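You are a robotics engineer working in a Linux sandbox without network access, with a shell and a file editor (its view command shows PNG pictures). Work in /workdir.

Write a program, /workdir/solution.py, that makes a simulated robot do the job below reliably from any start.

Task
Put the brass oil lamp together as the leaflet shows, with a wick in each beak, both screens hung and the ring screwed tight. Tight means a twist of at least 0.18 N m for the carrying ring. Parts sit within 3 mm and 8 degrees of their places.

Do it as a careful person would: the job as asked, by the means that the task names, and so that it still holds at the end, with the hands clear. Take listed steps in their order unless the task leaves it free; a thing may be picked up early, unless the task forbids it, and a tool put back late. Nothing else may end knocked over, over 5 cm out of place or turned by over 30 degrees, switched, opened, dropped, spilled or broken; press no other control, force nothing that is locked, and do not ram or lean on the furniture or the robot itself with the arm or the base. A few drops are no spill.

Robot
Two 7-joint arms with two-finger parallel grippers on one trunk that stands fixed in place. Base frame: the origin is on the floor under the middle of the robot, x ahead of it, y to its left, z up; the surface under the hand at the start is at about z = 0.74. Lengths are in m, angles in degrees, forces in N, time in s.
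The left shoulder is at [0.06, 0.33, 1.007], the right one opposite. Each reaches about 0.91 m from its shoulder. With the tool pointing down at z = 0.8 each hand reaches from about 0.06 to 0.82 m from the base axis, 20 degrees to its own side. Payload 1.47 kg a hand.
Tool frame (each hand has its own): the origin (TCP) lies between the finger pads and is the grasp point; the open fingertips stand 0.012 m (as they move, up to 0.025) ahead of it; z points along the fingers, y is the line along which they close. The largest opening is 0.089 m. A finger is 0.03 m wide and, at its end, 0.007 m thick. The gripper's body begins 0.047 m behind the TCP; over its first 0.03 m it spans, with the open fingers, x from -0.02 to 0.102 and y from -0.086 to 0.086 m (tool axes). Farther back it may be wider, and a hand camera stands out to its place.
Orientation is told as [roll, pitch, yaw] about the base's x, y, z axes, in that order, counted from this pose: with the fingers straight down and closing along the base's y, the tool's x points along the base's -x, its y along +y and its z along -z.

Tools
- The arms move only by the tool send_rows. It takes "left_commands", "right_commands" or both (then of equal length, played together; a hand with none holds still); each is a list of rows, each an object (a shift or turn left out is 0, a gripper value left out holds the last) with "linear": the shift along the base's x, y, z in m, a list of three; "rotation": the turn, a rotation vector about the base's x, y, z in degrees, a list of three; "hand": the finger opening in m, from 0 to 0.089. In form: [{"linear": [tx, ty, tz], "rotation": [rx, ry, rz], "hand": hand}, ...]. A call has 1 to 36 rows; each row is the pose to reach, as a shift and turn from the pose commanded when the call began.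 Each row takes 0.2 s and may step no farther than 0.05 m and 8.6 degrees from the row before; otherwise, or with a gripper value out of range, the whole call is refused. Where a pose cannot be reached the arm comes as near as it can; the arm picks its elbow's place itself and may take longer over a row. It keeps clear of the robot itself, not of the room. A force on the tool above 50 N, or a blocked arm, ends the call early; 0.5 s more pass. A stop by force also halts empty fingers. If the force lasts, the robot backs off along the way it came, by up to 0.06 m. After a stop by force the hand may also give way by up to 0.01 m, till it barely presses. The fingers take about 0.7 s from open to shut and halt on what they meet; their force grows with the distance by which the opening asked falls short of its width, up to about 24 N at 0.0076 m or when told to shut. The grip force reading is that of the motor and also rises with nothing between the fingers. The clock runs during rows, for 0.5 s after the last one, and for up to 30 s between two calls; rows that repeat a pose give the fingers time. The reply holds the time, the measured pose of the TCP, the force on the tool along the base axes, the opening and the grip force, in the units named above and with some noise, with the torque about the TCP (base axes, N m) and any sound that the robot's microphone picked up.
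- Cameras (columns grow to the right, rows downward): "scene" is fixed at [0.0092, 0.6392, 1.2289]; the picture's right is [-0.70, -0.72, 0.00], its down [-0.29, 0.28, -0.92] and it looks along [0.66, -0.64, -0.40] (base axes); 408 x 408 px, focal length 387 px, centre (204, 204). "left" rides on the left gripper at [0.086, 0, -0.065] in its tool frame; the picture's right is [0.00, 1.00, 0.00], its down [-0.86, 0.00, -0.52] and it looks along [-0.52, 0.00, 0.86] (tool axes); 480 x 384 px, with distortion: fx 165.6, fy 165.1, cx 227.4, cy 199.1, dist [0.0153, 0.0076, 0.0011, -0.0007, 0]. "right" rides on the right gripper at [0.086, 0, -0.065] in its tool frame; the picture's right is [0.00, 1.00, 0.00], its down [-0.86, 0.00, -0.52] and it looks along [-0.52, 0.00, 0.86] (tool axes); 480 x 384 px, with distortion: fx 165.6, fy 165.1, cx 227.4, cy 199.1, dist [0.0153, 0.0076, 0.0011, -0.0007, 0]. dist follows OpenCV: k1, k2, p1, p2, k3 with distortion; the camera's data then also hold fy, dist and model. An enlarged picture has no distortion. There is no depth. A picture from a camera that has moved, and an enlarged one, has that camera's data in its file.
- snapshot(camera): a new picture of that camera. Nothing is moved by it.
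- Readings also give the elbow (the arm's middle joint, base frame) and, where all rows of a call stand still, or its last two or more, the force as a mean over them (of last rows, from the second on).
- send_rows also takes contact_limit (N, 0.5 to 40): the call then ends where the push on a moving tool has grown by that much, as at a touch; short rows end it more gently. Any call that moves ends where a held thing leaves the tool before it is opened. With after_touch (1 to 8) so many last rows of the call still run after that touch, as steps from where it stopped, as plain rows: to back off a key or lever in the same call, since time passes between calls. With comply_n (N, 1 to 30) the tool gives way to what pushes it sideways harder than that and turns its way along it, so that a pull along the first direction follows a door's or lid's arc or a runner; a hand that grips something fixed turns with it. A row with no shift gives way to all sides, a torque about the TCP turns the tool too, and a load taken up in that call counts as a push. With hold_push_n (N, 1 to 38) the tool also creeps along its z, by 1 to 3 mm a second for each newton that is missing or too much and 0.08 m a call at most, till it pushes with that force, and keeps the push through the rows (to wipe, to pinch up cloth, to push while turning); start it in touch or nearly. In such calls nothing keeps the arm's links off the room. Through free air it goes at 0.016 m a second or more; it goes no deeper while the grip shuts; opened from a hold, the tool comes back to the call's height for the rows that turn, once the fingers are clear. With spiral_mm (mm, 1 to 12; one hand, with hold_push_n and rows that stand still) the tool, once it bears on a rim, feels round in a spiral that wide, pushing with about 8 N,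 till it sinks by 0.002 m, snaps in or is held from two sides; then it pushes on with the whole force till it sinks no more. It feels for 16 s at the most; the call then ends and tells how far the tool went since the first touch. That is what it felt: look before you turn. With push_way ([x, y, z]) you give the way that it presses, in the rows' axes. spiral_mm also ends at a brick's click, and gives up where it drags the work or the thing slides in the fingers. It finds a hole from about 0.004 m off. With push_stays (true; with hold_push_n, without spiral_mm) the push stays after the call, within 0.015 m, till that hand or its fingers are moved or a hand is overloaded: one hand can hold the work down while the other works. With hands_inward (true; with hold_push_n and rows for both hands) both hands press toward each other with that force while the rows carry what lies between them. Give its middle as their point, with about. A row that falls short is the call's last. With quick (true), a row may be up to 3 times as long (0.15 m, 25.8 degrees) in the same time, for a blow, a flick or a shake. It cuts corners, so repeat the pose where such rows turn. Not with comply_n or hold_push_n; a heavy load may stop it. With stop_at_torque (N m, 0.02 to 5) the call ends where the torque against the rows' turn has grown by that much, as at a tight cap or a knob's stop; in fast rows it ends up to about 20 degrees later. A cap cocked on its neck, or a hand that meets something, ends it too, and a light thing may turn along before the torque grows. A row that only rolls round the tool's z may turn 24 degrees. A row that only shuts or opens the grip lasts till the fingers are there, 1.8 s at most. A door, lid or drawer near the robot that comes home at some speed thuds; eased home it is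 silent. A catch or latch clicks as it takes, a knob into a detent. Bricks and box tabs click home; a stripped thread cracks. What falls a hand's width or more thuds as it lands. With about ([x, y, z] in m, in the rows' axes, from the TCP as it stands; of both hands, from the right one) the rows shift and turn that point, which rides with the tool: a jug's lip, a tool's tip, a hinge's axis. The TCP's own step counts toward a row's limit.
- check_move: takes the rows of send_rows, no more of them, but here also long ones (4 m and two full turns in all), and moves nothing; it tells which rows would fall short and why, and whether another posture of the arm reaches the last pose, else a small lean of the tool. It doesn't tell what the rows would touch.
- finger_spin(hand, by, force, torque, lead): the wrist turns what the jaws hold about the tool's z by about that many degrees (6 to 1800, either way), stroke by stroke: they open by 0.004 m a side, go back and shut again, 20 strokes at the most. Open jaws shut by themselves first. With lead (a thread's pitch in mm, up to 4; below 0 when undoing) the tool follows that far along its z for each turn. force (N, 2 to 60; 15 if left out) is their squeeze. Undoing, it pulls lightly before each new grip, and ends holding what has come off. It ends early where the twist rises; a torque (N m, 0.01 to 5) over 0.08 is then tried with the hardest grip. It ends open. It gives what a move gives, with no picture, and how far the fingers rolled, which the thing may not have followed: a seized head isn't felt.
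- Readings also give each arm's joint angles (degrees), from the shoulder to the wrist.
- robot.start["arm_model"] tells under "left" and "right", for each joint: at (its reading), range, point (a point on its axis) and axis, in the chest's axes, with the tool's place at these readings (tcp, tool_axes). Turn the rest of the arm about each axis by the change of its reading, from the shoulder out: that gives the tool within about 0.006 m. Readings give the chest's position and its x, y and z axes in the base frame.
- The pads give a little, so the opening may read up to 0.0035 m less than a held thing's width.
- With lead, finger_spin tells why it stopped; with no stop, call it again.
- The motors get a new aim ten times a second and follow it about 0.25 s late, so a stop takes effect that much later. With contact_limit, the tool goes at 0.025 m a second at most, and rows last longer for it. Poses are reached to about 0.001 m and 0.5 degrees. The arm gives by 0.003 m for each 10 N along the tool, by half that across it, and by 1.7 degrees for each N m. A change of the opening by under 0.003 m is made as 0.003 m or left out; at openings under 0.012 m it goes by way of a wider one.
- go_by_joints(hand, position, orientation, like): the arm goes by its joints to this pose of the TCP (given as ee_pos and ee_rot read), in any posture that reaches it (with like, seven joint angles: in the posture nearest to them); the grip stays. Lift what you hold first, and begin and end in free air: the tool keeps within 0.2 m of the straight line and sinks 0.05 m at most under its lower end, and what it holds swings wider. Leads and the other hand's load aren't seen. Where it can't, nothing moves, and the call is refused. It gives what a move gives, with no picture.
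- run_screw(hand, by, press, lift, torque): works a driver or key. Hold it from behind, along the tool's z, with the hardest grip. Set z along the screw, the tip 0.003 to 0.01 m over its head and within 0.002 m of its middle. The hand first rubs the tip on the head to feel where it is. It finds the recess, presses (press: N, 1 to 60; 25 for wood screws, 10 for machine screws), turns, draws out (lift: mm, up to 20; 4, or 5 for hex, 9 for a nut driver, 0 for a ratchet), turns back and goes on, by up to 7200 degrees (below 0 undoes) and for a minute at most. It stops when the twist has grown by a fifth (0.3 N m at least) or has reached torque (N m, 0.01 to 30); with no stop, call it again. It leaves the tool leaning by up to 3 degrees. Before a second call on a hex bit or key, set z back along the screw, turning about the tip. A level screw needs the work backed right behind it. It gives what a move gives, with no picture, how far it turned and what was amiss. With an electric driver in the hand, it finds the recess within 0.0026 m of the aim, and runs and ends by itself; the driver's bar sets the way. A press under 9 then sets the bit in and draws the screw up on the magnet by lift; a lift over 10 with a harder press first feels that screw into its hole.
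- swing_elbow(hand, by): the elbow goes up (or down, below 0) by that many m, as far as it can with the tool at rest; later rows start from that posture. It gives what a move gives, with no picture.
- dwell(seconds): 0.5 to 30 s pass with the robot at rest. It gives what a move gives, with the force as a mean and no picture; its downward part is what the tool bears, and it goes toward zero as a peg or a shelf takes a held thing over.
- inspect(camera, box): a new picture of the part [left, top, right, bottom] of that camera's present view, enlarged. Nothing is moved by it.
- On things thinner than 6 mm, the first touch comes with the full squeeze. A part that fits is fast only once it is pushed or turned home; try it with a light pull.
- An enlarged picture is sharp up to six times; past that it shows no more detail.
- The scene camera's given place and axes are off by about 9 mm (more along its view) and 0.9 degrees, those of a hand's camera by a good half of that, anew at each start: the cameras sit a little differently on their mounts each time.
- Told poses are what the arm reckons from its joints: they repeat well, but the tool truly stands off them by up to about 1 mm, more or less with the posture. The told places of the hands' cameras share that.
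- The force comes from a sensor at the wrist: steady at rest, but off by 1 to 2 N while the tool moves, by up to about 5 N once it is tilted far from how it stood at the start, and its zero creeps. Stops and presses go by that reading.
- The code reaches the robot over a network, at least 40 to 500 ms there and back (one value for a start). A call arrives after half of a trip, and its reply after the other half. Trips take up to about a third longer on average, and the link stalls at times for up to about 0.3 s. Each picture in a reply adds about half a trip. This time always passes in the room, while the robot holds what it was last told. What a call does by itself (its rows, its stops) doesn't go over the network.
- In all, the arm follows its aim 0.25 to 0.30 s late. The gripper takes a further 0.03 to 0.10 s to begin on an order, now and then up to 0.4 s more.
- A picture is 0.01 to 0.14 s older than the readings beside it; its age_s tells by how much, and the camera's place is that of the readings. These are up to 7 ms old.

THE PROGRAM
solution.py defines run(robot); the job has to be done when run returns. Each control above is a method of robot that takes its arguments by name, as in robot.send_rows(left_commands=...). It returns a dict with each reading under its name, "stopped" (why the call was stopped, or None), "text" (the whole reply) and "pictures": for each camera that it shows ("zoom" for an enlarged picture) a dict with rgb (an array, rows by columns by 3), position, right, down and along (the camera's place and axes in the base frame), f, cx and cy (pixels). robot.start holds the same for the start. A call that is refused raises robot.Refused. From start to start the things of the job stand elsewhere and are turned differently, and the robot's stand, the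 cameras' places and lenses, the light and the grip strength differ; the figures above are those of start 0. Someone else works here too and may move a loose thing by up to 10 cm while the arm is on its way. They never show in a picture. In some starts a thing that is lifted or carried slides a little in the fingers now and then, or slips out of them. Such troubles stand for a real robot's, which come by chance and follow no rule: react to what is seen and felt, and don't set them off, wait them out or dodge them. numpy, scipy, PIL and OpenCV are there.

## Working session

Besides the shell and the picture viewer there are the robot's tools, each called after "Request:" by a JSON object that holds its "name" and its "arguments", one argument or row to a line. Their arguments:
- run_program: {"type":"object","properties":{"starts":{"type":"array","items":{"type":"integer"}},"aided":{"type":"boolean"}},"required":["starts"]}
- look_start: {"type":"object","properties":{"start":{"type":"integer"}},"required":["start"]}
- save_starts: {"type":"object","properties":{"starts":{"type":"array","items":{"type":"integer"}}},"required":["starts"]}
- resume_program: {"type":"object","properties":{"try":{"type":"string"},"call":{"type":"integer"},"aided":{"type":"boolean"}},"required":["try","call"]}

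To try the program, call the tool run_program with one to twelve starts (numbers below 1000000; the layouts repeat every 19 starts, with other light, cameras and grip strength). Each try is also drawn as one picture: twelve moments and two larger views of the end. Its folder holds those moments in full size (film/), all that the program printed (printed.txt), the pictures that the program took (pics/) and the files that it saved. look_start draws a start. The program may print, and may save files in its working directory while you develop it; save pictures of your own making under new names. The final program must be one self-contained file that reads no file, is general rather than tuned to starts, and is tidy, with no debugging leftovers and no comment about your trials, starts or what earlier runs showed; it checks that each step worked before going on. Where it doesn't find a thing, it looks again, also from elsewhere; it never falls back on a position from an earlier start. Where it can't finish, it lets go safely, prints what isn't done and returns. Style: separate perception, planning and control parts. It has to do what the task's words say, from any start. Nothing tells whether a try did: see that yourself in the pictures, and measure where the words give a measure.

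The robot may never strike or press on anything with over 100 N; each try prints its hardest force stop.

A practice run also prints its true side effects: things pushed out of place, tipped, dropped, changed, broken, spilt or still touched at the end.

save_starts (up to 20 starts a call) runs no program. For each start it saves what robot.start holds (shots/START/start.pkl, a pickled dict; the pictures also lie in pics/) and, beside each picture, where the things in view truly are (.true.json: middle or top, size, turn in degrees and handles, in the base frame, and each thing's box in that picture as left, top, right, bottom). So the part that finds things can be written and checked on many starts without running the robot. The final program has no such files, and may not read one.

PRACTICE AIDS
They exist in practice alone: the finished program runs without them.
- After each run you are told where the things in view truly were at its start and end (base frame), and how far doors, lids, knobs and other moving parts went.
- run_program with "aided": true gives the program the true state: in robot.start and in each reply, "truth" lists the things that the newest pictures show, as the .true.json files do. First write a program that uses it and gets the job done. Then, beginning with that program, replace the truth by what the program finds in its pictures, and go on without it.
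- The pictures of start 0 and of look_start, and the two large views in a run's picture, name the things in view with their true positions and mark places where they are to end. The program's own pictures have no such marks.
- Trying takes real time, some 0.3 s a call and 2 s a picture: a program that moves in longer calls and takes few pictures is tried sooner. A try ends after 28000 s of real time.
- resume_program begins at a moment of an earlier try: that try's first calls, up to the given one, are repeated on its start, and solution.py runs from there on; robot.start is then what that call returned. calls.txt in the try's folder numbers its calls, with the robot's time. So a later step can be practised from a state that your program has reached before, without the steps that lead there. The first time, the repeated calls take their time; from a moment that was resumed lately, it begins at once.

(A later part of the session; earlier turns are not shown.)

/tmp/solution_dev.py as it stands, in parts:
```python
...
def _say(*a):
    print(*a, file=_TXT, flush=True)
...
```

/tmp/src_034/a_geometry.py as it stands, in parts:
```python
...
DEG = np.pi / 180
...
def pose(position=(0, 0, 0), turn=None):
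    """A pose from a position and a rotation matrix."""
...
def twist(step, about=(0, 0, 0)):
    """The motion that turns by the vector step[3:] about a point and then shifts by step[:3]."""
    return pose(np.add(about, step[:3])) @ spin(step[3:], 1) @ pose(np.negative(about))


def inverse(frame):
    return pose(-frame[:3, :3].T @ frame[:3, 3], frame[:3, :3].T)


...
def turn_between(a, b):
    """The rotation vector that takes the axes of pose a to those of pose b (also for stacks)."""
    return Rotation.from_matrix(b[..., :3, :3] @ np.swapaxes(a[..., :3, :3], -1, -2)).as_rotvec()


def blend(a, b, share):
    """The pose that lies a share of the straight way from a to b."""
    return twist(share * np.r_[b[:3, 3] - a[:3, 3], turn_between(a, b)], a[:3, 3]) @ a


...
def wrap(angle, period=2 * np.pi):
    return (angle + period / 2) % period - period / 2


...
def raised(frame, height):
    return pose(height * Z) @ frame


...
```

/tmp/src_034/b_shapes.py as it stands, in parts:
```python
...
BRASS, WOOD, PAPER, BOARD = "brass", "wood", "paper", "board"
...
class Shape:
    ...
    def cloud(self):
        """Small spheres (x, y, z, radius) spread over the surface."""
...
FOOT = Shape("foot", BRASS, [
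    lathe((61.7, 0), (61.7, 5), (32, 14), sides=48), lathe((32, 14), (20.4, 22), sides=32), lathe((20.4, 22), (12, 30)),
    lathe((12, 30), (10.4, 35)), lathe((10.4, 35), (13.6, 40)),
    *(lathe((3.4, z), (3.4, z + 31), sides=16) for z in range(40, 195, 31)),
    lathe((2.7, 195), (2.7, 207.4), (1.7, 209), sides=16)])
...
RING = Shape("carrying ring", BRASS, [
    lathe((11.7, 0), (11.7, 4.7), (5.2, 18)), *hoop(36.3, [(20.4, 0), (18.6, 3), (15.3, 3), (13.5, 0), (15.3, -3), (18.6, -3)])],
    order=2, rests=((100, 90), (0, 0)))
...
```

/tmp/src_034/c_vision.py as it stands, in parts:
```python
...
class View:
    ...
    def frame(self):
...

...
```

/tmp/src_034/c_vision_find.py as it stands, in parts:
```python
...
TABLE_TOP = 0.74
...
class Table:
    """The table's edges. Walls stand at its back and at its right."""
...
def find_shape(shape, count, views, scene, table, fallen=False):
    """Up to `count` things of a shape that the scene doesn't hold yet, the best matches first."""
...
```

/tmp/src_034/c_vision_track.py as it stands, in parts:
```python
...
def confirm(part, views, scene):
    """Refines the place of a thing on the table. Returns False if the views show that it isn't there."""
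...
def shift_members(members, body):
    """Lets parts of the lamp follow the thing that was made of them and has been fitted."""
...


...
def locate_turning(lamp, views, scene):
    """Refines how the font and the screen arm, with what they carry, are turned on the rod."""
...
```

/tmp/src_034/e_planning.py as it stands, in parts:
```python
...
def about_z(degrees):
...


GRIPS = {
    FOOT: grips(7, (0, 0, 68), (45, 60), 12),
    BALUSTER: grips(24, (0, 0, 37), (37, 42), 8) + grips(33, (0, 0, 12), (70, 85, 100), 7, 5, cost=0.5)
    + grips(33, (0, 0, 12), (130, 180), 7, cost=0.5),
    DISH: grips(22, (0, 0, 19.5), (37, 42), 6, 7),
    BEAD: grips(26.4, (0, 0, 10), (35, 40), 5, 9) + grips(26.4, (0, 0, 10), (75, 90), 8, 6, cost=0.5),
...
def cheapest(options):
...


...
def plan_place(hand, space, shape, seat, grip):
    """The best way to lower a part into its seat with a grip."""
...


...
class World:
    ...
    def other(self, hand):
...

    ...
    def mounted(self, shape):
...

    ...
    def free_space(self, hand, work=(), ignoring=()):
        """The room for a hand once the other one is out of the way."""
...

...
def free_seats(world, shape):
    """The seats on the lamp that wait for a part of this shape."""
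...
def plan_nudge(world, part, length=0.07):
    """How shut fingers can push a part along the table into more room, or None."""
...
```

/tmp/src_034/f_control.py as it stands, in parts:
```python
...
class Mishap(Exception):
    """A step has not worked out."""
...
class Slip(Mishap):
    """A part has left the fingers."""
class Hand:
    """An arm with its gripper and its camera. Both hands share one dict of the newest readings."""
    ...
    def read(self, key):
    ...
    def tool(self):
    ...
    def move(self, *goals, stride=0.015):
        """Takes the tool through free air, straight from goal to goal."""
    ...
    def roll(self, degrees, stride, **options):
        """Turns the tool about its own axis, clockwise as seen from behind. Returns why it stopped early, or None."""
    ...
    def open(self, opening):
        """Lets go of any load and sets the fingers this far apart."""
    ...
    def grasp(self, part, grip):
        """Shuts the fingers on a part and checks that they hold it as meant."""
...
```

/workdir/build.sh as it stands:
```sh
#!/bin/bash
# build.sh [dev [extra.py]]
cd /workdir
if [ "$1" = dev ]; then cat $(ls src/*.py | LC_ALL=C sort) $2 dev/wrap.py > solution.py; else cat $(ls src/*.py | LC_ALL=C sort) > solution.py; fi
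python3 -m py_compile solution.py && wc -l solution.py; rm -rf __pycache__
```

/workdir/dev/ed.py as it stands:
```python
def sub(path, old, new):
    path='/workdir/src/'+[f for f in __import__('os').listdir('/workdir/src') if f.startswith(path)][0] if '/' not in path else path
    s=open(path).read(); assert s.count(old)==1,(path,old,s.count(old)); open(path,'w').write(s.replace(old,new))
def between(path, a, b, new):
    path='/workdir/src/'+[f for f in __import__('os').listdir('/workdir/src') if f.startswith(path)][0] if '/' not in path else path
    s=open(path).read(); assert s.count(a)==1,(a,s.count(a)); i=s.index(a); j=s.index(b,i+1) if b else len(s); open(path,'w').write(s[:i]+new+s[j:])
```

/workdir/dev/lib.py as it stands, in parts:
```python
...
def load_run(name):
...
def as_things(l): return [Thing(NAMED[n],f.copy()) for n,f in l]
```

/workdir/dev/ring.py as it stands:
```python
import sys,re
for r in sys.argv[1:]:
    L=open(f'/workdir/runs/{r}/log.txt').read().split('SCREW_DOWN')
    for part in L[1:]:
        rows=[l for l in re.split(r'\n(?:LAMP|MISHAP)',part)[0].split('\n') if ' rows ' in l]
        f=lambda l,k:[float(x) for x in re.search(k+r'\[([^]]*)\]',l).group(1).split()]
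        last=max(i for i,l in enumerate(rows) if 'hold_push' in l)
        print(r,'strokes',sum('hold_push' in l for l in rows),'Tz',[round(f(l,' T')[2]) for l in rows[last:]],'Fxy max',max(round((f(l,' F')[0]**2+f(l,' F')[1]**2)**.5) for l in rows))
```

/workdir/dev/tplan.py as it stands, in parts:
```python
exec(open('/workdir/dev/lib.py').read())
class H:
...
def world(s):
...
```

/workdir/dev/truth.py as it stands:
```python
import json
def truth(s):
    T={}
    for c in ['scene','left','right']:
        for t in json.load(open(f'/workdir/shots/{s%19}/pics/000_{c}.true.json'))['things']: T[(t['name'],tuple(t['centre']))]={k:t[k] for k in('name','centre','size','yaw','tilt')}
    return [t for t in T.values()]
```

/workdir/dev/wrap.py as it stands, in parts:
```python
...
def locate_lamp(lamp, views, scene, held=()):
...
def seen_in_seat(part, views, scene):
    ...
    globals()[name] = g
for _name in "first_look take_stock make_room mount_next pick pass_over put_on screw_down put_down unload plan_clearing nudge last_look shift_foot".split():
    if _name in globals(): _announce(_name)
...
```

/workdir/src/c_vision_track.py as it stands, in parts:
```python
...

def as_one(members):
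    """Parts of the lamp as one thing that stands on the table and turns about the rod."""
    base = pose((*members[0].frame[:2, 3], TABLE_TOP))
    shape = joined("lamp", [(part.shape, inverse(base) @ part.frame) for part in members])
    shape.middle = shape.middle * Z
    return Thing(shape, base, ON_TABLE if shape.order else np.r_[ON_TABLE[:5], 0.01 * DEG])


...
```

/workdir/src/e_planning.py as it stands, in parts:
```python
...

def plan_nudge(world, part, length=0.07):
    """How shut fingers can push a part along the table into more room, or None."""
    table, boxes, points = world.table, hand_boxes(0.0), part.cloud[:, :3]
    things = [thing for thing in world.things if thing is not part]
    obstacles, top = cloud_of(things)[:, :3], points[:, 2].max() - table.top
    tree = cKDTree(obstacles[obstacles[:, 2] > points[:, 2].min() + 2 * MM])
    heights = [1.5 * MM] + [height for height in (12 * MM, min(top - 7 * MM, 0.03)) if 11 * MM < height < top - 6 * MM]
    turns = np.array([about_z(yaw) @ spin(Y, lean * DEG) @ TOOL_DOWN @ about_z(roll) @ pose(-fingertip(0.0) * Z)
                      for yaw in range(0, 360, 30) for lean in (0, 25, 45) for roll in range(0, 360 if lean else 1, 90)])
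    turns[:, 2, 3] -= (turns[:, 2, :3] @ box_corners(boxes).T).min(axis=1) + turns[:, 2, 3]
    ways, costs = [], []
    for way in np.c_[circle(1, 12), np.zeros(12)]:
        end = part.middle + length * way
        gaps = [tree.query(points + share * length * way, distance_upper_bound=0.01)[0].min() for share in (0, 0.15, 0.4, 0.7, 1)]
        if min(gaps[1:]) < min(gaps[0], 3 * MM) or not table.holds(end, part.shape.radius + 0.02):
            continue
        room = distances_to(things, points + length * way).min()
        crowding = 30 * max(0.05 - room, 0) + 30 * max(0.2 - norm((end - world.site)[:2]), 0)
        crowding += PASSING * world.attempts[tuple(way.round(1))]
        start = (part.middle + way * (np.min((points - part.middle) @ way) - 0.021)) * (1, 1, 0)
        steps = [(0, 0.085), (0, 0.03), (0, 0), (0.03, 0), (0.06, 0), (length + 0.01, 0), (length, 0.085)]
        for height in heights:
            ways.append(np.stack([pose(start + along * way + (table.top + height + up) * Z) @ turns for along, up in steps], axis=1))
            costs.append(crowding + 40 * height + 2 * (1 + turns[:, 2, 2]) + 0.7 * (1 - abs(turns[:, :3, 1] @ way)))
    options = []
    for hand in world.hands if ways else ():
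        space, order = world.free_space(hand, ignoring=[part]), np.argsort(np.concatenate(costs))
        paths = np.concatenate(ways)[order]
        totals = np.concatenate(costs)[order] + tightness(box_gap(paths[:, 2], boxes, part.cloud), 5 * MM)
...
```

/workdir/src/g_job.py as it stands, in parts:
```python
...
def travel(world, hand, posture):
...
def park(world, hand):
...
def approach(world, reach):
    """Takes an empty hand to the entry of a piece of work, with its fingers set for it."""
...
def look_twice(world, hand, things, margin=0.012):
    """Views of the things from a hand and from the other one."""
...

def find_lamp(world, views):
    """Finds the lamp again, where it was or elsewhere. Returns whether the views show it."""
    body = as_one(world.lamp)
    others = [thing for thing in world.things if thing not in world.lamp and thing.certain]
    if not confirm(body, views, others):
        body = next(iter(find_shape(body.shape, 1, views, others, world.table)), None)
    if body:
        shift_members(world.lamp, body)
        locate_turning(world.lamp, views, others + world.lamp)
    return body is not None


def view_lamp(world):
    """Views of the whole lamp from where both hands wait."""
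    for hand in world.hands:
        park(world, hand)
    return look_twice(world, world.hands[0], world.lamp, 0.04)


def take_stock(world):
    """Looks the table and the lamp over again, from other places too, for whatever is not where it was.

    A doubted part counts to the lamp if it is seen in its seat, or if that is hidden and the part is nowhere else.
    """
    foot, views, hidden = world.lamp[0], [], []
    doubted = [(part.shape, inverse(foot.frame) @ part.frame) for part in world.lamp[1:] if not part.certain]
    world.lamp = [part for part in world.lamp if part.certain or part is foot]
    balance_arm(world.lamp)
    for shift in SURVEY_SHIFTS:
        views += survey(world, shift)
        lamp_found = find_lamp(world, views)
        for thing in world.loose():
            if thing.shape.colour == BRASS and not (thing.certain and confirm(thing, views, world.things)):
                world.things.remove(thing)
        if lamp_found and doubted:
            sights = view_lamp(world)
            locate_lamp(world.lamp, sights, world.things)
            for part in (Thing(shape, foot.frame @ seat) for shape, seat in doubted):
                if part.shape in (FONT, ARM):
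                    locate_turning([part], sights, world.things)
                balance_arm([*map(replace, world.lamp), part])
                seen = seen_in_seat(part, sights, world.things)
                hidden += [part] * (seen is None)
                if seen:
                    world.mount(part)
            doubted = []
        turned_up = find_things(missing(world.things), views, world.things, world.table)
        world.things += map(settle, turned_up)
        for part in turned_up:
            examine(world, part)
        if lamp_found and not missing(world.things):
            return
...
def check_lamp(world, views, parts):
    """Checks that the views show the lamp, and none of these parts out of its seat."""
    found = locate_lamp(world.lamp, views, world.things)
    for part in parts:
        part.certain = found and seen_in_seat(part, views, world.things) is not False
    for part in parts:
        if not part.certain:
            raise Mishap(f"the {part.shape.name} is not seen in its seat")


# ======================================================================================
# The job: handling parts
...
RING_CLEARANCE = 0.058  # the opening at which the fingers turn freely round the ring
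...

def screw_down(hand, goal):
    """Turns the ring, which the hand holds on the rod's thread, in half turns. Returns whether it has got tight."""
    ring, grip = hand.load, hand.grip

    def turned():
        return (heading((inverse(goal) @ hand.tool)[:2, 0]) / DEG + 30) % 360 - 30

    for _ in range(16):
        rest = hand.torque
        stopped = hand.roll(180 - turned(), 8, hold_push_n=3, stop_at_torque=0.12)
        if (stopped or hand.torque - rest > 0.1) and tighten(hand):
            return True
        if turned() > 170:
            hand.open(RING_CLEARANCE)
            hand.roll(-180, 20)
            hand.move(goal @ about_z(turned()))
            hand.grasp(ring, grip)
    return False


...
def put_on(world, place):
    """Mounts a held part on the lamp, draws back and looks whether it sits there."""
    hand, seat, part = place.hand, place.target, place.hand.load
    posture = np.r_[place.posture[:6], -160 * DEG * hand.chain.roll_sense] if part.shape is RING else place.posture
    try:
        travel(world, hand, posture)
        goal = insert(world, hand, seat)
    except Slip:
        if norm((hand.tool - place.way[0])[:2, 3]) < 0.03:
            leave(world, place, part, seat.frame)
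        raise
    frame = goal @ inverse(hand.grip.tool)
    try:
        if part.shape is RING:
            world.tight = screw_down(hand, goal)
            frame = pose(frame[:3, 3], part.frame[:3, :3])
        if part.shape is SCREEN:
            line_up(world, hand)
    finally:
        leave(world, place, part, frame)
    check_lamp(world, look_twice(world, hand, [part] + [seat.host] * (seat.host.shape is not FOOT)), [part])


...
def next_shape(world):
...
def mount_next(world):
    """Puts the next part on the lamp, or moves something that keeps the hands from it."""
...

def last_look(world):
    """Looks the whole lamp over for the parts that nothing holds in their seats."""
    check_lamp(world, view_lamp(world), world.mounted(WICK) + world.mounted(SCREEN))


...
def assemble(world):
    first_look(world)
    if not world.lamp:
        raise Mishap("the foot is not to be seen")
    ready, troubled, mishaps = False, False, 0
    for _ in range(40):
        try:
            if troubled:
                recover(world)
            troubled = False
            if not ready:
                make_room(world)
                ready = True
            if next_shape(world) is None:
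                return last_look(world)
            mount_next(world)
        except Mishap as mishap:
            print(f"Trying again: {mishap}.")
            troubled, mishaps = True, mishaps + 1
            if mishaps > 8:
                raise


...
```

```bash
cd /workdir; export OMP_NUM_THREADS=1 OPENBLAS_NUM_THREADS=1; grep -l "^NUDGE" runs/03*/log.txt; grep -h "^NUDGE\|^REST.*screen" runs/033_start94/log.txt runs/031_start56/log.txt | cut -c1-200; cat dev/mkexp.sh; python3 - <<'E'
exec(open('/workdir/dev/ed.py').read())
sub('e_pl','''def plan_nudge(world, part, length=0.07):
    """How shut fingers can push a part along the table into more room, or None."""
''','''def plan_nudge(world, part, length=0.045):
    """How shut fingers can push a part into more room, or None. The push is short, in case a stand goes along."""
''')
sub('e_pl','''        gaps = [tree.query(points + share * length * way, distance_upper_bound=0.01)[0].min() for share in (0, 0.15, 0.4, 0.7, 1)]''',
'''        gaps = [tree.query(points + share * length * way, distance_upper_bound=0.01)[0].min() for share in (0, 0.25, 0.6, 1)]''')
sub('e_pl','''steps = [(0, 0.085), (0, 0.03), (0, 0), (0.03, 0), (0.06, 0), (length + 0.01, 0), (length, 0.085)]''',
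'''steps = [(0, 0.085), (0, 0.03), (0, 0), (0.03, 0), (length + 0.01, 0), (length, 0.085)]''')
sub('g_job','''    A doubted part counts to the lamp if it is seen in its seat, or if that is hidden and the part is nowhere else.
''','''    A doubted part counts to the lamp if it is seen in its seat, or if that is hidden and the part is nowhere else.
    The ring may stand high and face any way there; it is felt for when it is tightened.
''')
sub('g_job','''                hidden += [part] * (seen is None)
''','''                hidden += [part] * (seen is None or part.shape is RING)
''')
sub('g_job','''def screw_down(hand, goal):''','''def wound_back(place):
    """The posture at the entry of a place, with the wrist ready for a clockwise half turn."""
    return np.r_[place.posture[:6], -160 * DEG * place.hand.chain.roll_sense]


def screw_down(hand, goal):''')
sub('g_job','''    posture = np.r_[place.posture[:6], -160 * DEG * hand.chain.roll_sense] if part.shape is RING else place.posture
    try:
        travel(world, hand, posture)
''','''    try:
        travel(world, hand, wound_back(place) if part.shape is RING else place.posture)
''')
sub('g_job','''def last_look(world):''','''def retighten(world):
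    """Feels for a ring that has been left loose on the rod, and screws it down."""
    ring, grip = world.mounted(RING)[0], GRIPS[RING][0]
    below = [part for part in world.lamp if part is not ring]
    seat = free_seats(replace(world, lamp=below), RING)[0]
    place = cheapest(plan_place(hand, world.free_space(hand, below, [ring]), RING, seat, grip) for hand in world.hands)
    if place is None:
        raise Mishap("no hand can get at the ring")
    hand = place.hand
    park(world, world.other(hand))
    approach(world, replace(place, posture=wound_back(place), opening=RING_CLEARANCE))
    check_lamp(world, look_twice(world, hand, [ring]), [])
    goal = pose((seat.frame @ grip.tool)[:3, 3], hand.tool[:3, :3])
    try:
        for turn in (0, 60, 120):
            if hand.load is None:
                hand.open(RING_CLEARANCE)
                hand.move(goal @ about_z(turn))
                ring.frame = hand.tool @ inverse(grip.tool)
                with suppress(Mishap):
                    hand.grasp(ring, grip)
        world.tight = hand.load is ring and screw_down(hand, goal)
    finally:
        hand.open(RING_CLEARANCE)
        hand.move(raised(hand.tool, seat.entry))
    if not world.tight:
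        raise Mishap("the ring has not got tight")


def last_look(world):''')
sub('g_job','''    if not found:''','''    if not found:''') if False else None
sub('g_job','''    found = locate_lamp(world.lamp, views, world.things)
    for part in parts:
        part.certain = found and seen_in_seat(part, views, world.things) is not False
    for part in parts:
        if not part.certain:
            raise Mishap(f"the {part.shape.name} is not seen in its seat")
''','''    found = locate_lamp(world.lamp, views, world.things)
    for part in parts:
        part.certain = found and seen_in_seat(part, views, world.things) is not False
    if not found:
        raise Mishap("the lamp is not where it was")
    for part in parts:
        if not part.certain:
            raise Mishap(f"the {part.shape.name} is not seen in its seat")
''')
sub('g_job','''            if next_shape(world) is None:
                return last_look(world)
            mount_next(world)
''','''            if next_shape(world):
                mount_next(world)
            elif world.tight:
                return last_look(world)
            else:
                retighten(world)
''')
sub('/workdir/dev/wrap.py','last_look shift_foot','last_look shift_foot retighten')
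E
sed -n 10,36p src/c_vision.py
```

```text
runs/030_start56/log.txt
runs/031_start56/log.txt
runs/033_start94/log.txt
runs/034_start74/log.txt
runs/034_start93/log.txt
NUDGE <right grip [] cost 1.4 at [ 551.5 -314.3  873.7] z[-0. -0. -1.]> 
REST#63 screen n4 [ 518.2 -312.5  748.3] t79 m0.96 [([0.518, -0.312, 0.748], 80)]
REST#66 screen n4 [ 428.  -173.9  746.4] t67 m0.99 [([0.427, -0.173, 0.746], 67)]
NUDGE <right grip [] cost 2.6 at [ 572.4 -322.2  865.6] z[ 0.4 -0.2 -0.9]> 
REST#73 screen n4 [ 581.2 -332.6  747.5] t75 m0.95 [([0.58, -0.333, 0.748], 75)]
NUDGE <right grip [] cost 2.6 at [ 572.4 -319.8  865.6] z[ 0.4  0.2 -0.9]> 
REST#76 screen n4 [ 577.6 -269.8  747.7] t74 m0.90 [([0.577, -0.27, 0.748], 75)]
REST#79 screen n4 [620.4   0.4 746. ] t67 m0.92 [([0.619, 0.0, 0.746], 67)]
#!/bin/bash
# mkexp.sh START exp.py : solution.py = src + model of START + exp.py (for resume experiments)
cd /workdir
python3 - "$1" > /tmp/model.py <<'PY'
import pickle,sys
st=pickle.load(open(f'/workdir/shots/{sys.argv[1]}/start.pkl','rb'))
print('_ST=',repr({k:st[k] for k in ('arm_model','chest position','chest axes')}))
PY
cat $(ls src/*.py | LC_ALL=C sort) /tmp/model.py $2 > solution.py; python3 -m py_compile solution.py; rm -rf __pycache__


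@dataclass(eq=False)
class Thing:
    """A shape at a pose. `give` says how far a fit may take it: three shifts and three turns, along `axes`.

    It is not `certain` while it is being handled; `rest` is then the pose in which it lay.
    """
    shape: Shape
    frame: np.ndarray
    give: np.ndarray = field(default_factory=FREE.copy)
    axes: np.ndarray = field(default_factory=lambda: np.eye(3))
    support: float = 0.0
    seen: int = 0
    certain: bool = True
    rest: np.ndarray = None

    @property
    def middle(self):
        return carry(self.frame, self.shape.middle)

    @property
    def cloud(self):
        return np.c_[carry(self.frame, self.shape.cloud[:, :3]), self.shape.cloud[:, 3]]


@dataclass(eq=False)
```

```bash
cd /workdir; export OMP_NUM_THREADS=1 OPENBLAS_NUM_THREADS=1; python3 - <<'E'
exec(open('/workdir/dev/ed.py').read())
between('g_job','def find_lamp(world, views):','def view_lamp','''def find_lamp(world, views):
    """Finds the lamp again, where it was or elsewhere. Returns whether the views show it."""
    body = as_one(world.lamp)
    others = [thing for thing in world.things if thing not in world.lamp and thing.certain]
    if not find_again(body, views, others, world.table):
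        return False
    shift_members(world.lamp, body)
    locate_turning(world.lamp, views, others + world.lamp)
    return True


''')
sub('c_vision_track','''def as_one(members):''','''def find_again(thing, views, scene, table):
    """Whether the views show a standing thing, where it was or elsewhere. Its pose is brought up to date."""
    if confirm(thing, views, scene):
        return True
    for found in find_shape(thing.shape, 1, views, [other for other in scene if other is not thing], table):
        thing.frame = found.frame
        return True
    return False


def as_one(members):''')
sub('g_job','''            if thing.shape.colour == BRASS and not (thing.certain and confirm(thing, views, world.things)):
''','''            if thing.shape.colour == WOOD:
                find_again(thing, views, world.things, world.table)
            elif thing.shape.colour == BRASS and not (thing.certain and confirm(thing, views, world.things)):
''')
E
cat > /tmp/t1.py <<'E'
exec(open('/workdir/dev/lib.py').read())
for run in sys.argv[1:]:
    d,view,cams=load_run(run); ns=sorted(d['views'])
    txt=open(f'runs/{run}/log.txt').read().split('\n')
    for i,l in enumerate(txt):
        if l.startswith('TAKE_STOCK'):
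            calls=[]
            for m in txt[i+1:]:
                if not m.startswith(' '): break
                if ' zoom ' in m: calls.append(int(m.split()[0]))
            V=[view(n) for n in calls if n in d['views']]
            if not V: continue
            th=as_things(d['views'][V[0].n]['things']); tab=Table(**d['table'])
            for t in th:
                if t.shape.colour==WOOD:
                    f=t.frame.copy(); c=confirm(replace(t),V,[x for x in th if x is not t]); ok=find_again(t,V,th,tab); a=(t.frame-f)[:3,3]*1000; r=np.degrees(turn_between(f,t.frame))[2]
                    u=replace(t,frame=twist(np.r_[.015,.01,0,0,0,.1],t.middle)@f); ok2=find_again(u,V,[x for x in th if x is not t],tab)
                    print(run,len(V),t.shape.name,c,ok,a.round(1),round(r,1),'| shifted',ok2,((u.frame-t.frame)[:3,3]*1000).round(1),round(np.degrees(turn_between(u.frame,t.frame))[2],1))
E
python3 /tmp/t1.py 034_start74 034_start86 034_start91 033_start94 033_start81
```

```text
034_start74 12 wick stand True True [ 0.1 -3.3  0. ] -0.1 | shifted True [ 0.  -0.1 -0. ] 0.0
034_start74 12 screen rest True True [-0.  -0.2 -0. ] 0.0 | shifted True [-0. -0. -0.] 0.0
034_start86 12 wick stand True True [-0.1 -0.3 -0. ] 0.1 | shifted True [ 0. -0. -0.] -0.0
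034_start86 12 screen rest True True [ 0.2  0.1 -0. ] 0.0 | shifted True [ 0.  0. -0.] 0.0
034_start86 12 wick stand True True [-0.1 -0.2 -0. ] -0.0 | shifted True [ 0.  0. -0.] -0.0
034_start86 12 screen rest True True [-0.4 -2.   0. ] 0.5 | shifted True [ 0. -0. -0.] -0.0
034_start91 12 wick stand True True [-0.1  0.3 -0. ] 0.1 | shifted True [-0.  0. -0.] -0.0
034_start91 12 screen rest True True [ 0.   0.3 -0. ] -0.0 | shifted True [ 0.7 -0.1  0. ] -0.4
033_start94 12 wick stand True True [-0.1 -0.3  0. ] 0.1 | shifted True [ 0.  10.4 -0. ] -0.0
033_start94 12 screen rest True True [ 0.4 -0.1  0. ] -0.4 | shifted True [ 0.2  0.  -0. ] -0.2
033_start81 12 wick stand True True [-0.3 -0.  -0. ] -0.0 | shifted True [-0.  0. -0.] 0.0
033_start81 12 screen rest True True [ 0.1 -0.8  0. ] -0.2 | shifted True [ 1.2  0.2 -0. ] -0.6
033_start81 12 wick stand True True [-0.2 -0.1 -0. ] 0.0 | shifted True [-0.  0. -0.] 0.0
033_start81 12 screen rest True True [0.8 2.2 0. ] 0.5 | shifted True [ 0. -0. -0.] 180.0
033_start81 12 wick stand True True [-0.  -0.3 -0. ] 0.1 | shifted True [-0. -0. -0.] 0.0
033_start81 12 screen rest True True [1.  1.6 0. ] -0.1 | shifted False [14.2  8.3 -0. ] -5.8
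```

```bash
cd /workdir; cat > /tmp/extra.py <<'E'

_once = []
_screw_down, _lower = screw_down, lower
def _variant(hand): return int(hand.robot.start["right_ee_pos"][0] * 1e4) % 2
def screw_down(hand, goal):
    if not _once and _variant(hand) == 0:
        _once.append(1); print("TEST: screwing left off"); hand.roll(75, 8, hold_push_n=3); return False
    return _screw_down(hand, goal)
def lower(hand, goal, seat):
    if hand.load.shape is RING and not _once and _variant(hand) == 1:
        _once.append(1); print("TEST: ring let go over the rod"); hand.roll(50, 8); hand.open(0.03); raise Slip("the ring was let go")
    return _lower(hand, goal, seat)
E
./build.sh dev /tmp/extra.py
```

```text
2662 solution.py
```

Request:
{"name": "run_program", "arguments": {
  "starts": [112,113,131,132,150,151],
  "aided": true
}}

```text
start 112: the program ran to its end; ended at 1170 s after 607 calls; force stops 0; side effects: none; picture: runs/035_start112/film.png
truly, at the start (base frame, m): lamp foot middle [0.705, -0.174, 0.844], turned -59.0 degrees; lamp baluster middle [0.415, 0.179, 0.759], turned 129.0 degrees; drip dish middle [0.633, 0.062, 0.75], turned -10.0 degrees; brass bead middle [0.502, 0.274, 0.75], turned -178.0 degrees; oil font middle [0.465, 0.057, 0.755], turned -64.0 degrees; wick holder middle [0.437, -0.35, 0.759], turned -23.0 degrees; wick holder middle [0.502, -0.491, 0.757], turned 179.0 degrees; wick holder middle [0.368, -0.108, 0.757], turned -59.0 degrees; wick holder middle [0.461, -0.146, 0.757], turned -38.0 degrees; domed cover middle [0.578, 0.212, 0.753], turned 122.0 degrees; screen arm middle [0.668, -0.598, 0.751], turned -19.0 degrees; lamp screen middle [0.723, -0.417, 0.758], turned 71.0 degrees; lamp screen middle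 [0.626, -0.49, 0.746], turned 31.0 degrees; carrying ring middle [0.519, -0.274, 0.748], turned 129.0 degrees; wick stand middle [0.418, -0.365, 0.753], turned -82.0 degrees; screen rest middle [0.637, -0.35, 0.772], turned -90.0 degrees
truly, at the end (base frame, m): lamp foot middle [0.479, 0.002, 0.844], turned -44.0 degrees; lamp baluster middle [0.479, 0.001, 0.799], turned 61.0 degrees; drip dish middle [0.479, 0.001, 0.828], turned 44.0 degrees; brass bead middle [0.479, 0.002, 0.848], turned -15.0 degrees; oil font middle [0.479, 0.002, 0.873], turned -54.0 degrees; wick holder middle [0.438, -0.027, 0.893], turned -119.0 degrees; wick holder middle [0.519, 0.032, 0.893], turned -121.0 degrees; wick holder middle [0.508, -0.038, 0.893], turned -49.0 degrees; wick holder middle [0.449, 0.043, 0.893], turned -28.0 degrees; domed cover middle [0.479, 0.002, 0.901], turned 95.0 degrees; screen arm middle [0.479, 0.002, 0.925], turned 126.0 degrees; lamp screen middle [0.433, 0.065, 0.916], turned 126.0 degrees; lamp screen middle [0.525, -0.061, 0.916], turned -54.0 degrees; carrying ring middle [0.479, 0.002, 0.965], turned 65.0 degrees; wick stand middle [0.418, -0.365, 0.753], turned -82.0 degrees
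Trying again: the foot is not where it was.
TEST: screwing left off
The lamp is put together.

start 113: the program ran to its end; ended at 927 s after 500 calls; force stops 0; side effects: none; picture: runs/035_start113/film.png
truly, at the start (base frame, m): lamp foot middle [0.609, -0.153, 0.844], turned -95.0 degrees; lamp baluster middle [0.496, -0.207, 0.759], turned -89.0 degrees; drip dish middle [0.514, 0.059, 0.75], turned -70.0 degrees; brass bead middle [0.481, -0.13, 0.75], turned -40.0 degrees; oil font middle [0.52, 0.304, 0.755], turned 51.0 degrees; wick holder middle [0.541, -0.522, 0.757], turned -167.0 degrees; wick holder middle [0.699, -0.392, 0.757], turned 23.0 degrees; wick holder middle [0.418, -0.193, 0.757], turned 53.0 degrees; wick holder middle [0.45, -0.227, 0.757], turned 166.0 degrees; domed cover middle [0.797, 0.075, 0.753], turned 162.0 degrees; screen arm middle [0.515, -0.338, 0.751], turned 81.0 degrees; lamp screen middle [0.605, -0.587, 0.746], turned -4.0 degrees; lamp screen middle [0.58, -0.313, 0.747], turned 138.0 degrees; carrying ring middle [0.477, -0.592, 0.748], turned -31.0 degrees; wick stand middle [0.422, -0.4, 0.753], turned -90.0 degrees; screen rest middle [0.629, -0.324, 0.772], turned -88.0 degrees
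truly, at the end (base frame, m): lamp foot middle [0.485, 0.0, 0.844], turned -103.0 degrees; lamp baluster middle [0.485, 0.0, 0.799], turned -126.0 degrees; drip dish middle [0.485, 0.0, 0.828], turned -91.0 degrees; brass bead middle [0.485, 0.0, 0.848], turned -5.0 degrees; oil font middle [0.485, 0.0, 0.873], turned 35.0 degrees; wick holder middle [0.444, -0.029, 0.893], turned -100.0 degrees; wick holder middle [0.525, 0.028, 0.893], turned 70.0 degrees; wick holder middle [0.456, 0.04, 0.893], turned 76.0 degrees; wick holder middle [0.513, -0.041, 0.893], turned -176.0 degrees; domed cover middle [0.485, 0.0, 0.901], turned 112.0 degrees; screen arm middle [0.485, 0.0, 0.925], turned 124.0 degrees; lamp screen middle [0.441, 0.064, 0.916], turned 124.0 degrees; lamp screen middle [0.529, -0.065, 0.916], turned -56.0 degrees; carrying ring middle [0.485, 0.0, 0.965], turned -109.0 degrees; wick stand middle [0.422, -0.4, 0.753], turned -90.0 degrees
TEST: screwing left off
The lamp is put together.

start 131: the program ran to its end; ended at 870 s after 469 calls; force stops 0; side effects: none; picture: runs/035_start131/film.png
truly, at the start (base frame, m): lamp foot middle [0.705, -0.173, 0.844], turned -59.0 degrees; lamp baluster middle [0.415, 0.179, 0.759], turned 129.0 degrees; drip dish middle [0.633, 0.062, 0.75], turned -10.0 degrees; brass bead middle [0.502, 0.275, 0.75], turned -178.0 degrees; oil font middle [0.465, 0.057, 0.755], turned -64.0 degrees; wick holder middle [0.437, -0.35, 0.759], turned -23.0 degrees; wick holder middle [0.502, -0.491, 0.757], turned 179.0 degrees; wick holder middle [0.368, -0.108, 0.757], turned -59.0 degrees; wick holder middle [0.461, -0.146, 0.757], turned -38.0 degrees; domed cover middle [0.578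, 0.212, 0.753], turned 122.0 degrees; screen arm middle [0.668, -0.598, 0.751], turned -19.0 degrees; lamp screen middle [0.723, -0.417, 0.758], turned 71.0 degrees; lamp screen middle [0.626, -0.489, 0.746], turned 31.0 degrees; carrying ring middle [0.519, -0.274, 0.748], turned 129.0 degrees; wick stand middle [0.418, -0.365, 0.753], turned -82.0 degrees; screen rest middle [0.637, -0.35, 0.772], turned -90.0 degrees
truly, at the end (base frame, m): lamp foot middle [0.477, -0.003, 0.844], turned -62.0 degrees; lamp baluster middle [0.477, -0.003, 0.799], turned 62.0 degrees; drip dish middle [0.477, -0.003, 0.828], turned 45.0 degrees; brass bead middle [0.476, -0.003, 0.848], turned 75.0 degrees; oil font middle [0.477, -0.003, 0.873], turned -51.0 degrees; wick holder middle [0.508, -0.041, 0.893], turned 52.0 degrees; wick holder middle [0.515, 0.029, 0.893], turned -119.0 degrees; wick holder middle [0.445, 0.036, 0.893], turned -46.0 degrees; wick holder middle [0.438, -0.034, 0.893], turned -34.0 degrees; domed cover middle [0.477, -0.003, 0.901], turned 102.0 degrees; screen arm middle [0.477, -0.003, 0.925], turned -50.0 degrees; lamp screen middle [0.426, 0.057, 0.916], turned 130.0 degrees; lamp screen middle [0.527, -0.063, 0.916], turned -50.0 degrees; carrying ring middle [0.477, -0.003, 0.965], turned -118.0 degrees; wick stand middle [0.418, -0.365, 0.753], turned -82.0 degrees
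TEST: screwing left off
The lamp is put together.

start 132: the program ran to its end; ended at 1255 s after 528 calls; force stops 0; side effects: none; picture: runs/035_start132/film.png
truly, at the start (base frame, m): lamp foot middle [0.609, -0.153, 0.844], turned -95.0 degrees; lamp baluster middle [0.496, -0.207, 0.759], turned -89.0 degrees; drip dish middle [0.514, 0.059, 0.75], turned -70.0 degrees; brass bead middle [0.481, -0.13, 0.75], turned -40.0 degrees; oil font middle [0.519, 0.304, 0.755], turned 51.0 degrees; wick holder middle [0.541, -0.522, 0.757], turned -167.0 degrees; wick holder middle [0.699, -0.392, 0.757], turned 23.0 degrees; wick holder middle [0.418, -0.193, 0.757], turned 53.0 degrees; wick holder middle [0.45, -0.227, 0.757], turned 166.0 degrees; domed cover middle [0.797, 0.075, 0.753], turned 162.0 degrees; screen arm middle [0.515, -0.338, 0.751], turned 81.0 degrees; lamp screen middle [0.605, -0.587, 0.746], turned -4.0 degrees; lamp screen middle [0.58, -0.313, 0.747], turned 138.0 degrees; carrying ring middle [0.477, -0.592, 0.748], turned -31.0 degrees; wick stand middle [0.422, -0.4, 0.753], turned -90.0 degrees; screen rest middle [0.63, -0.324, 0.772], turned -88.0 degrees
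truly, at the end (base frame, m): lamp foot middle [0.491, 0.001, 0.844], turned -107.0 degrees; lamp baluster middle [0.491, 0.0, 0.799], turned -136.0 degrees; drip dish middle [0.491, 0.0, 0.828], turned 30.0 degrees; brass bead middle [0.491, 0.0, 0.848], turned -13.0 degrees; oil font middle [0.491, 0.0, 0.873], turned 37.0 degrees; wick holder middle [0.451, -0.029, 0.893], turned -110.0 degrees; wick holder middle [0.53, 0.03, 0.893], turned 74.0 degrees; wick holder middle [0.52, -0.039, 0.893], turned 75.0 degrees; wick holder middle [0.461, 0.04, 0.893], turned -174.0 degrees; domed cover middle [0.491, 0.001, 0.901], turned 168.0 degrees; screen arm middle [0.491, 0.001, 0.925], turned 128.0 degrees; lamp screen middle [0.539, -0.061, 0.916], turned -52.0 degrees; lamp screen middle [0.443, 0.063, 0.916], turned 128.0 degrees; carrying ring middle [0.491, 0.001, 0.965], turned -116.0 degrees; wick stand middle [0.422, -0.4, 0.753], turned -90.0 degrees
TEST: screwing left off
The lamp is put together.

start 150: the program ran to its end; ended at 1236 s after 609 calls; force stops 0; side effects: none; picture: runs/035_start150/film.png
truly, at the start (base frame, m): lamp foot middle [0.705, -0.173, 0.844], turned -59.0 degrees; lamp baluster middle [0.415, 0.179, 0.759], turned 129.0 degrees; drip dish middle [0.633, 0.062, 0.75], turned -10.0 degrees; brass bead middle [0.502, 0.275, 0.75], turned -178.0 degrees; oil font middle [0.465, 0.057, 0.755], turned -64.0 degrees; wick holder middle [0.437, -0.35, 0.759], turned -23.0 degrees; wick holder middle [0.502, -0.491, 0.757], turned 179.0 degrees; wick holder middle [0.368, -0.108, 0.757], turned -59.0 degrees; wick holder middle [0.461, -0.146, 0.757], turned -38.0 degrees; domed cover middle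 [0.578, 0.212, 0.753], turned 122.0 degrees; screen arm middle [0.668, -0.598, 0.751], turned -19.0 degrees; lamp screen middle [0.723, -0.417, 0.758], turned 71.0 degrees; lamp screen middle [0.626, -0.489, 0.746], turned 31.0 degrees; carrying ring middle [0.519, -0.274, 0.748], turned 129.0 degrees; wick stand middle [0.418, -0.365, 0.753], turned -82.0 degrees; screen rest middle [0.637, -0.35, 0.772], turned -90.0 degrees
truly, at the end (base frame, m): lamp foot middle [0.46, -0.025, 0.844], turned -67.0 degrees; lamp baluster middle [0.459, -0.025, 0.799], turned 178.0 degrees; drip dish middle [0.46, -0.026, 0.828], turned 44.0 degrees; brass bead middle [0.46, -0.025, 0.848], turned 0.0 degrees; oil font middle [0.46, -0.025, 0.873], turned -57.0 degrees; wick holder middle [0.419, -0.052, 0.893], turned -65.0 degrees; wick holder middle [0.502, 0.002, 0.893], turned -124.0 degrees; wick holder middle [0.488, -0.067, 0.893], turned 7.0 degrees; wick holder middle [0.434, 0.017, 0.893], turned -25.0 degrees; domed cover middle [0.46, -0.026, 0.901], turned 96.0 degrees; screen arm middle [0.46, -0.025, 0.925], turned 123.0 degrees; lamp screen middle [0.418, 0.04, 0.916], turned 123.0 degrees; lamp screen middle [0.503, -0.09, 0.916], turned -57.0 degrees; carrying ring middle [0.46, -0.025, 0.965], turned -120.0 degrees; wick stand middle [0.415, -0.367, 0.753], turned -81.0 degrees
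Trying again: the foot is not where it was.
TEST: screwing left off
The lamp is put together.

start 151: the program ran to its end; ended at 1341 s after 569 calls; force stops 0; side effects: none; picture: runs/035_start151/film.png
truly, at the start (base frame, m): lamp foot middle [0.609, -0.153, 0.844], turned -95.0 degrees; lamp baluster middle [0.496, -0.207, 0.759], turned -89.0 degrees; drip dish middle [0.514, 0.059, 0.75], turned -70.0 degrees; brass bead middle [0.481, -0.13, 0.75], turned -40.0 degrees; oil font middle [0.52, 0.304, 0.755], turned 51.0 degrees; wick holder middle [0.541, -0.522, 0.757], turned -167.0 degrees; wick holder middle [0.699, -0.392, 0.757], turned 23.0 degrees; wick holder middle [0.418, -0.193, 0.757], turned 53.0 degrees; wick holder middle [0.45, -0.227, 0.757], turned 166.0 degrees; domed cover middle [0.797, 0.075, 0.753], turned 162.0 degrees; screen arm middle [0.515, -0.338, 0.751], turned 81.0 degrees; lamp screen middle [0.605, -0.587, 0.746], turned -4.0 degrees; lamp screen middle [0.58, -0.313, 0.747], turned 138.0 degrees; carrying ring middle [0.477, -0.592, 0.748], turned -31.0 degrees; wick stand middle [0.422, -0.4, 0.753], turned -90.0 degrees; screen rest middle [0.629, -0.324, 0.772], turned -88.0 degrees
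truly, at the end (base frame, m): lamp foot middle [0.49, -0.001, 0.844], turned -106.0 degrees; lamp baluster middle [0.49, 0.0, 0.799], turned -44.0 degrees; drip dish middle [0.489, -0.001, 0.828], turned 29.0 degrees; brass bead middle [0.491, -0.001, 0.848], turned -13.0 degrees; oil font middle [0.491, -0.001, 0.873], turned 38.0 degrees; wick holder middle [0.53, 0.03, 0.893], turned -117.0 degrees; wick holder middle [0.451, -0.031, 0.893], turned 57.0 degrees; wick holder middle [0.461, 0.039, 0.893], turned 75.0 degrees; wick holder middle [0.521, -0.04, 0.893], turned -176.0 degrees; domed cover middle [0.49, -0.001, 0.901], turned 109.0 degrees; screen arm middle [0.49, -0.001, 0.925], turned -52.0 degrees; lamp screen middle [0.539, -0.062, 0.916], turned -52.0 degrees; lamp screen middle [0.442, 0.061, 0.916], turned 128.0 degrees; carrying ring middle [0.49, -0.001, 0.965], turned -115.0 degrees; wick stand middle [0.422, -0.4, 0.753], turned -90.0 degrees
Trying again: the baluster is not where it was.
TEST: screwing left off
The lamp is put together.
```

```bash
cd /workdir; python3 dev/ring.py $(cd runs; ls -d 035_*) 2>&1 | cut -c1-160; grep -c "^NUDGE" runs/035*/log.txt | tr '\n' ' '; echo; cat > dev/slips.py <<'E'
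import glob,re,sys
for f in sorted(glob.glob('/workdir/runs/0[2-9]*/log.txt')):
    if int(f.split('/')[-2][:3])<int(sys.argv[1]): continue
    L=open(f).read().split('\n')
    for i,l in enumerate(L):
        if l.startswith('MISHAP in mount_next') and 'slipped' in l or l.startswith('MISHAP in make_room') and 'slipped' in l:
            calls=[m for m in L[:i] if re.match(r'  \d+ t\d+ . (rows|joints)',m)]
            j=max(k for k,m in enumerate(L[:i]) if m.startswith('PICK'))
            seq=[m for m in L[j:i] if re.match(r'  \d+ t\d+ . (rows|joints)|PUT|PASS',m)]
            k=max(q for q,m in enumerate(seq) if 'contact_limit=4 ' in m)
            out=[(m.split()[0][:4] if not m.startswith(' ') else m.split()[1]+m.split()[3][0]) for m in seq[k+1:]]
            print(f.split('/')[-2],l.split('the ')[1][:-16],' '.join(out),re.search(r'P\[.*?\]',calls[-1]).group())
E
python3 dev/slips.py 25
```

```text
035_start112 strokes 1 Tz [5, 3, 2] Fxy max 1
035_start112 strokes 9 Tz [-7, 3, 2, 17, 15, 21, 24, 29, 32, 2, 0, 4] Fxy max 6
035_start113 strokes 1 Tz [1, -3, -2] Fxy max 5
035_start113 strokes 9 Tz [-13, -3, -1, 12, 15, 14, 21, 27, -3, -4, -4] Fxy max 6
035_start131 strokes 1 Tz [1, 0, 0] Fxy max 3
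035_start131 strokes 9 Tz [-12, 0, 3, 15, 21, 19, 24, 28, 32, 0, 0, 1] Fxy max 5
035_start132 strokes 1 Tz [6, 3, 3] Fxy max 4
035_start132 strokes 9 Tz [-8, 4, 4, 23, 21, 29, 29, 35, 5, 4, 4] Fxy max 3
035_start150 strokes 1 Tz [-1, 0, -2] Fxy max 1
035_start150 strokes 9 Tz [-13, 0, 1, 14, 18, 21, 23, 26, 31, 0, -1, 2] Fxy max 4
035_start151 strokes 1 Tz [7, 3, 3] Fxy max 4
035_start151 strokes 9 Tz [-9, 2, 1, 14, 21, 23, 28, 30, 36, 2, 2, 1] Fxy max 4
runs/035_start112/log.txt:2 runs/035_start113/log.txt:1 runs/035_start131/log.txt:0 runs/035_start132/log.txt:1 runs/035_start150/log.txt:2 runs/035_start151/log.txt:1 
026_start1 oil font t733r t736r P[397.4 170.9 860.7]
026_start1 carrying ring t1166r t1168r P[ 596.2 -537.6  830.2]
026_start6 carrying ring t1155r t1156r t1158r t1160j t1162j t1163r PUT_ t1166j P[ 433.3 -204.9  997.8]
026_start9 screen t944r t946r P[ 429.7 -565.2  847.2]
026_start9 screen t1480r t1482r P[ 497.4 -419.4  857.1]
027_start20 drip dish t237r t239r P[620.4  43.3 826.7]
027_start23 cover t587r t588r P[760.7 157.9 826.3]
027_start23 screen arm t643r t645r P[ 501.2 -499.1  853.8]
027_start23 screen t782r t783r P[ 583.  -108.6  807. ]
027_start28 screen t495r t497r PASS t501j P[ 629.4 -158.3  936.8]
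031_start69 oil font t276r t279r PUT_ t281j P[ 520.3  141.5 1013.1]
031_start70 foot t123r t126r P[725.4 -35.3 976.8]
031_start70 foot t190r t194r P[722.9 -38.3 978.5]
031_start70 foot t254r t257r P[717.3 -39.8 979. ]
031_start70 foot t319r t323r P[714.9 -41.7 978.1]
031_start70 foot t388r t391r P[713.7 -43.5 984.5]
031_start70 foot t453r t456r P[710.3 -47.9 978.4]
031_start73 screen t518r t520r P[707.  -90.6 826.2]
033_start70 foot t221r t229r t237r t242r t242r P[431.8 160.2 816.9]
033_start76 oil font t436r t439r PUT_ t441j t444r t444j P[ 488.     0.1 1021.5]
033_start81 baluster t129r t133r t133r P[394.4  24.2 861.9]
033_start81 screen t791r t795r t795r P[ 460.3 -296.7  821.5]
033_start81 screen t888r t892r t892r P[ 461.8 -287.3  842.7]
034_start86 drip dish t221r t225r t225r P[573.1 166.8 853.6]
034_start86 carrying ring t982r t986r t986r P[ 626.5 -192.4  814.7]
```

```bash
cd /workdir; cat > dev/drops.py <<'E'

# development only: lets go of carried parts now and then, to practise the recovery
_R, _drops, _plan = [], [], {}
_pick0, _swing0, _lower0 = pick, Hand.swing, lower
def _let_go(hand, where):
    lost = hand.load; _drops.append(lost); _plan.clear(); print(f"TEST: {lost.shape.name} let go {where}"); _say("TEST drop", lost.shape.name, where, hand.tool[:3, 3] * 1000)
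    lost.frame = raised(lost.frame, TABLE_TOP - lost.cloud[:, 2].min()); hand.open(hand.grip.width + 0.008)
    raise Slip(f"the {lost.shape.name} slipped out of the fingers")
def pick(world, reach):
    entry = _pick0(world, reach); hand = reach.hand; _plan.clear()
    if not _R: _R.append(np.random.default_rng(int(np.sum(hand.robot.start["pictures"]["scene"]["rgb"], dtype=np.int64))))
    if reach.target.shape is not FOOT and len(_drops) < 4 and _R[0].random() < 0.25:
        if _R[0].random() < 0.55:
            hand.move(blend(hand.tool, entry, _R[0].uniform(0.3, 1)), stride=0.01); _let_go(hand, "in the lift")
        _plan["share"] = _R[0].uniform(0.1, 0.9)
    return entry
def _swing(self, posture, splits=4):
    if self.load and _plan:
        share = _plan.pop("share"); _swing0(self, self.q + share * (posture - self.q)); _let_go(self, "on the way")
    return _swing0(self, posture, splits)
Hand.swing = _swing
def lower(hand, goal, seat):
    if hand.load.shape is RING and not any(d.shape is RING for d in _drops) and _R[0].random() < 0.25:
        hand.roll(50, 8); _let_go(hand, "over the rod")
    return _lower0(hand, goal, seat)
E
./build.sh dev dev/drops.py; rm -rf /tmp/src_036; cp -r src /tmp/src_036
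```

```text
2675 solution.py
```

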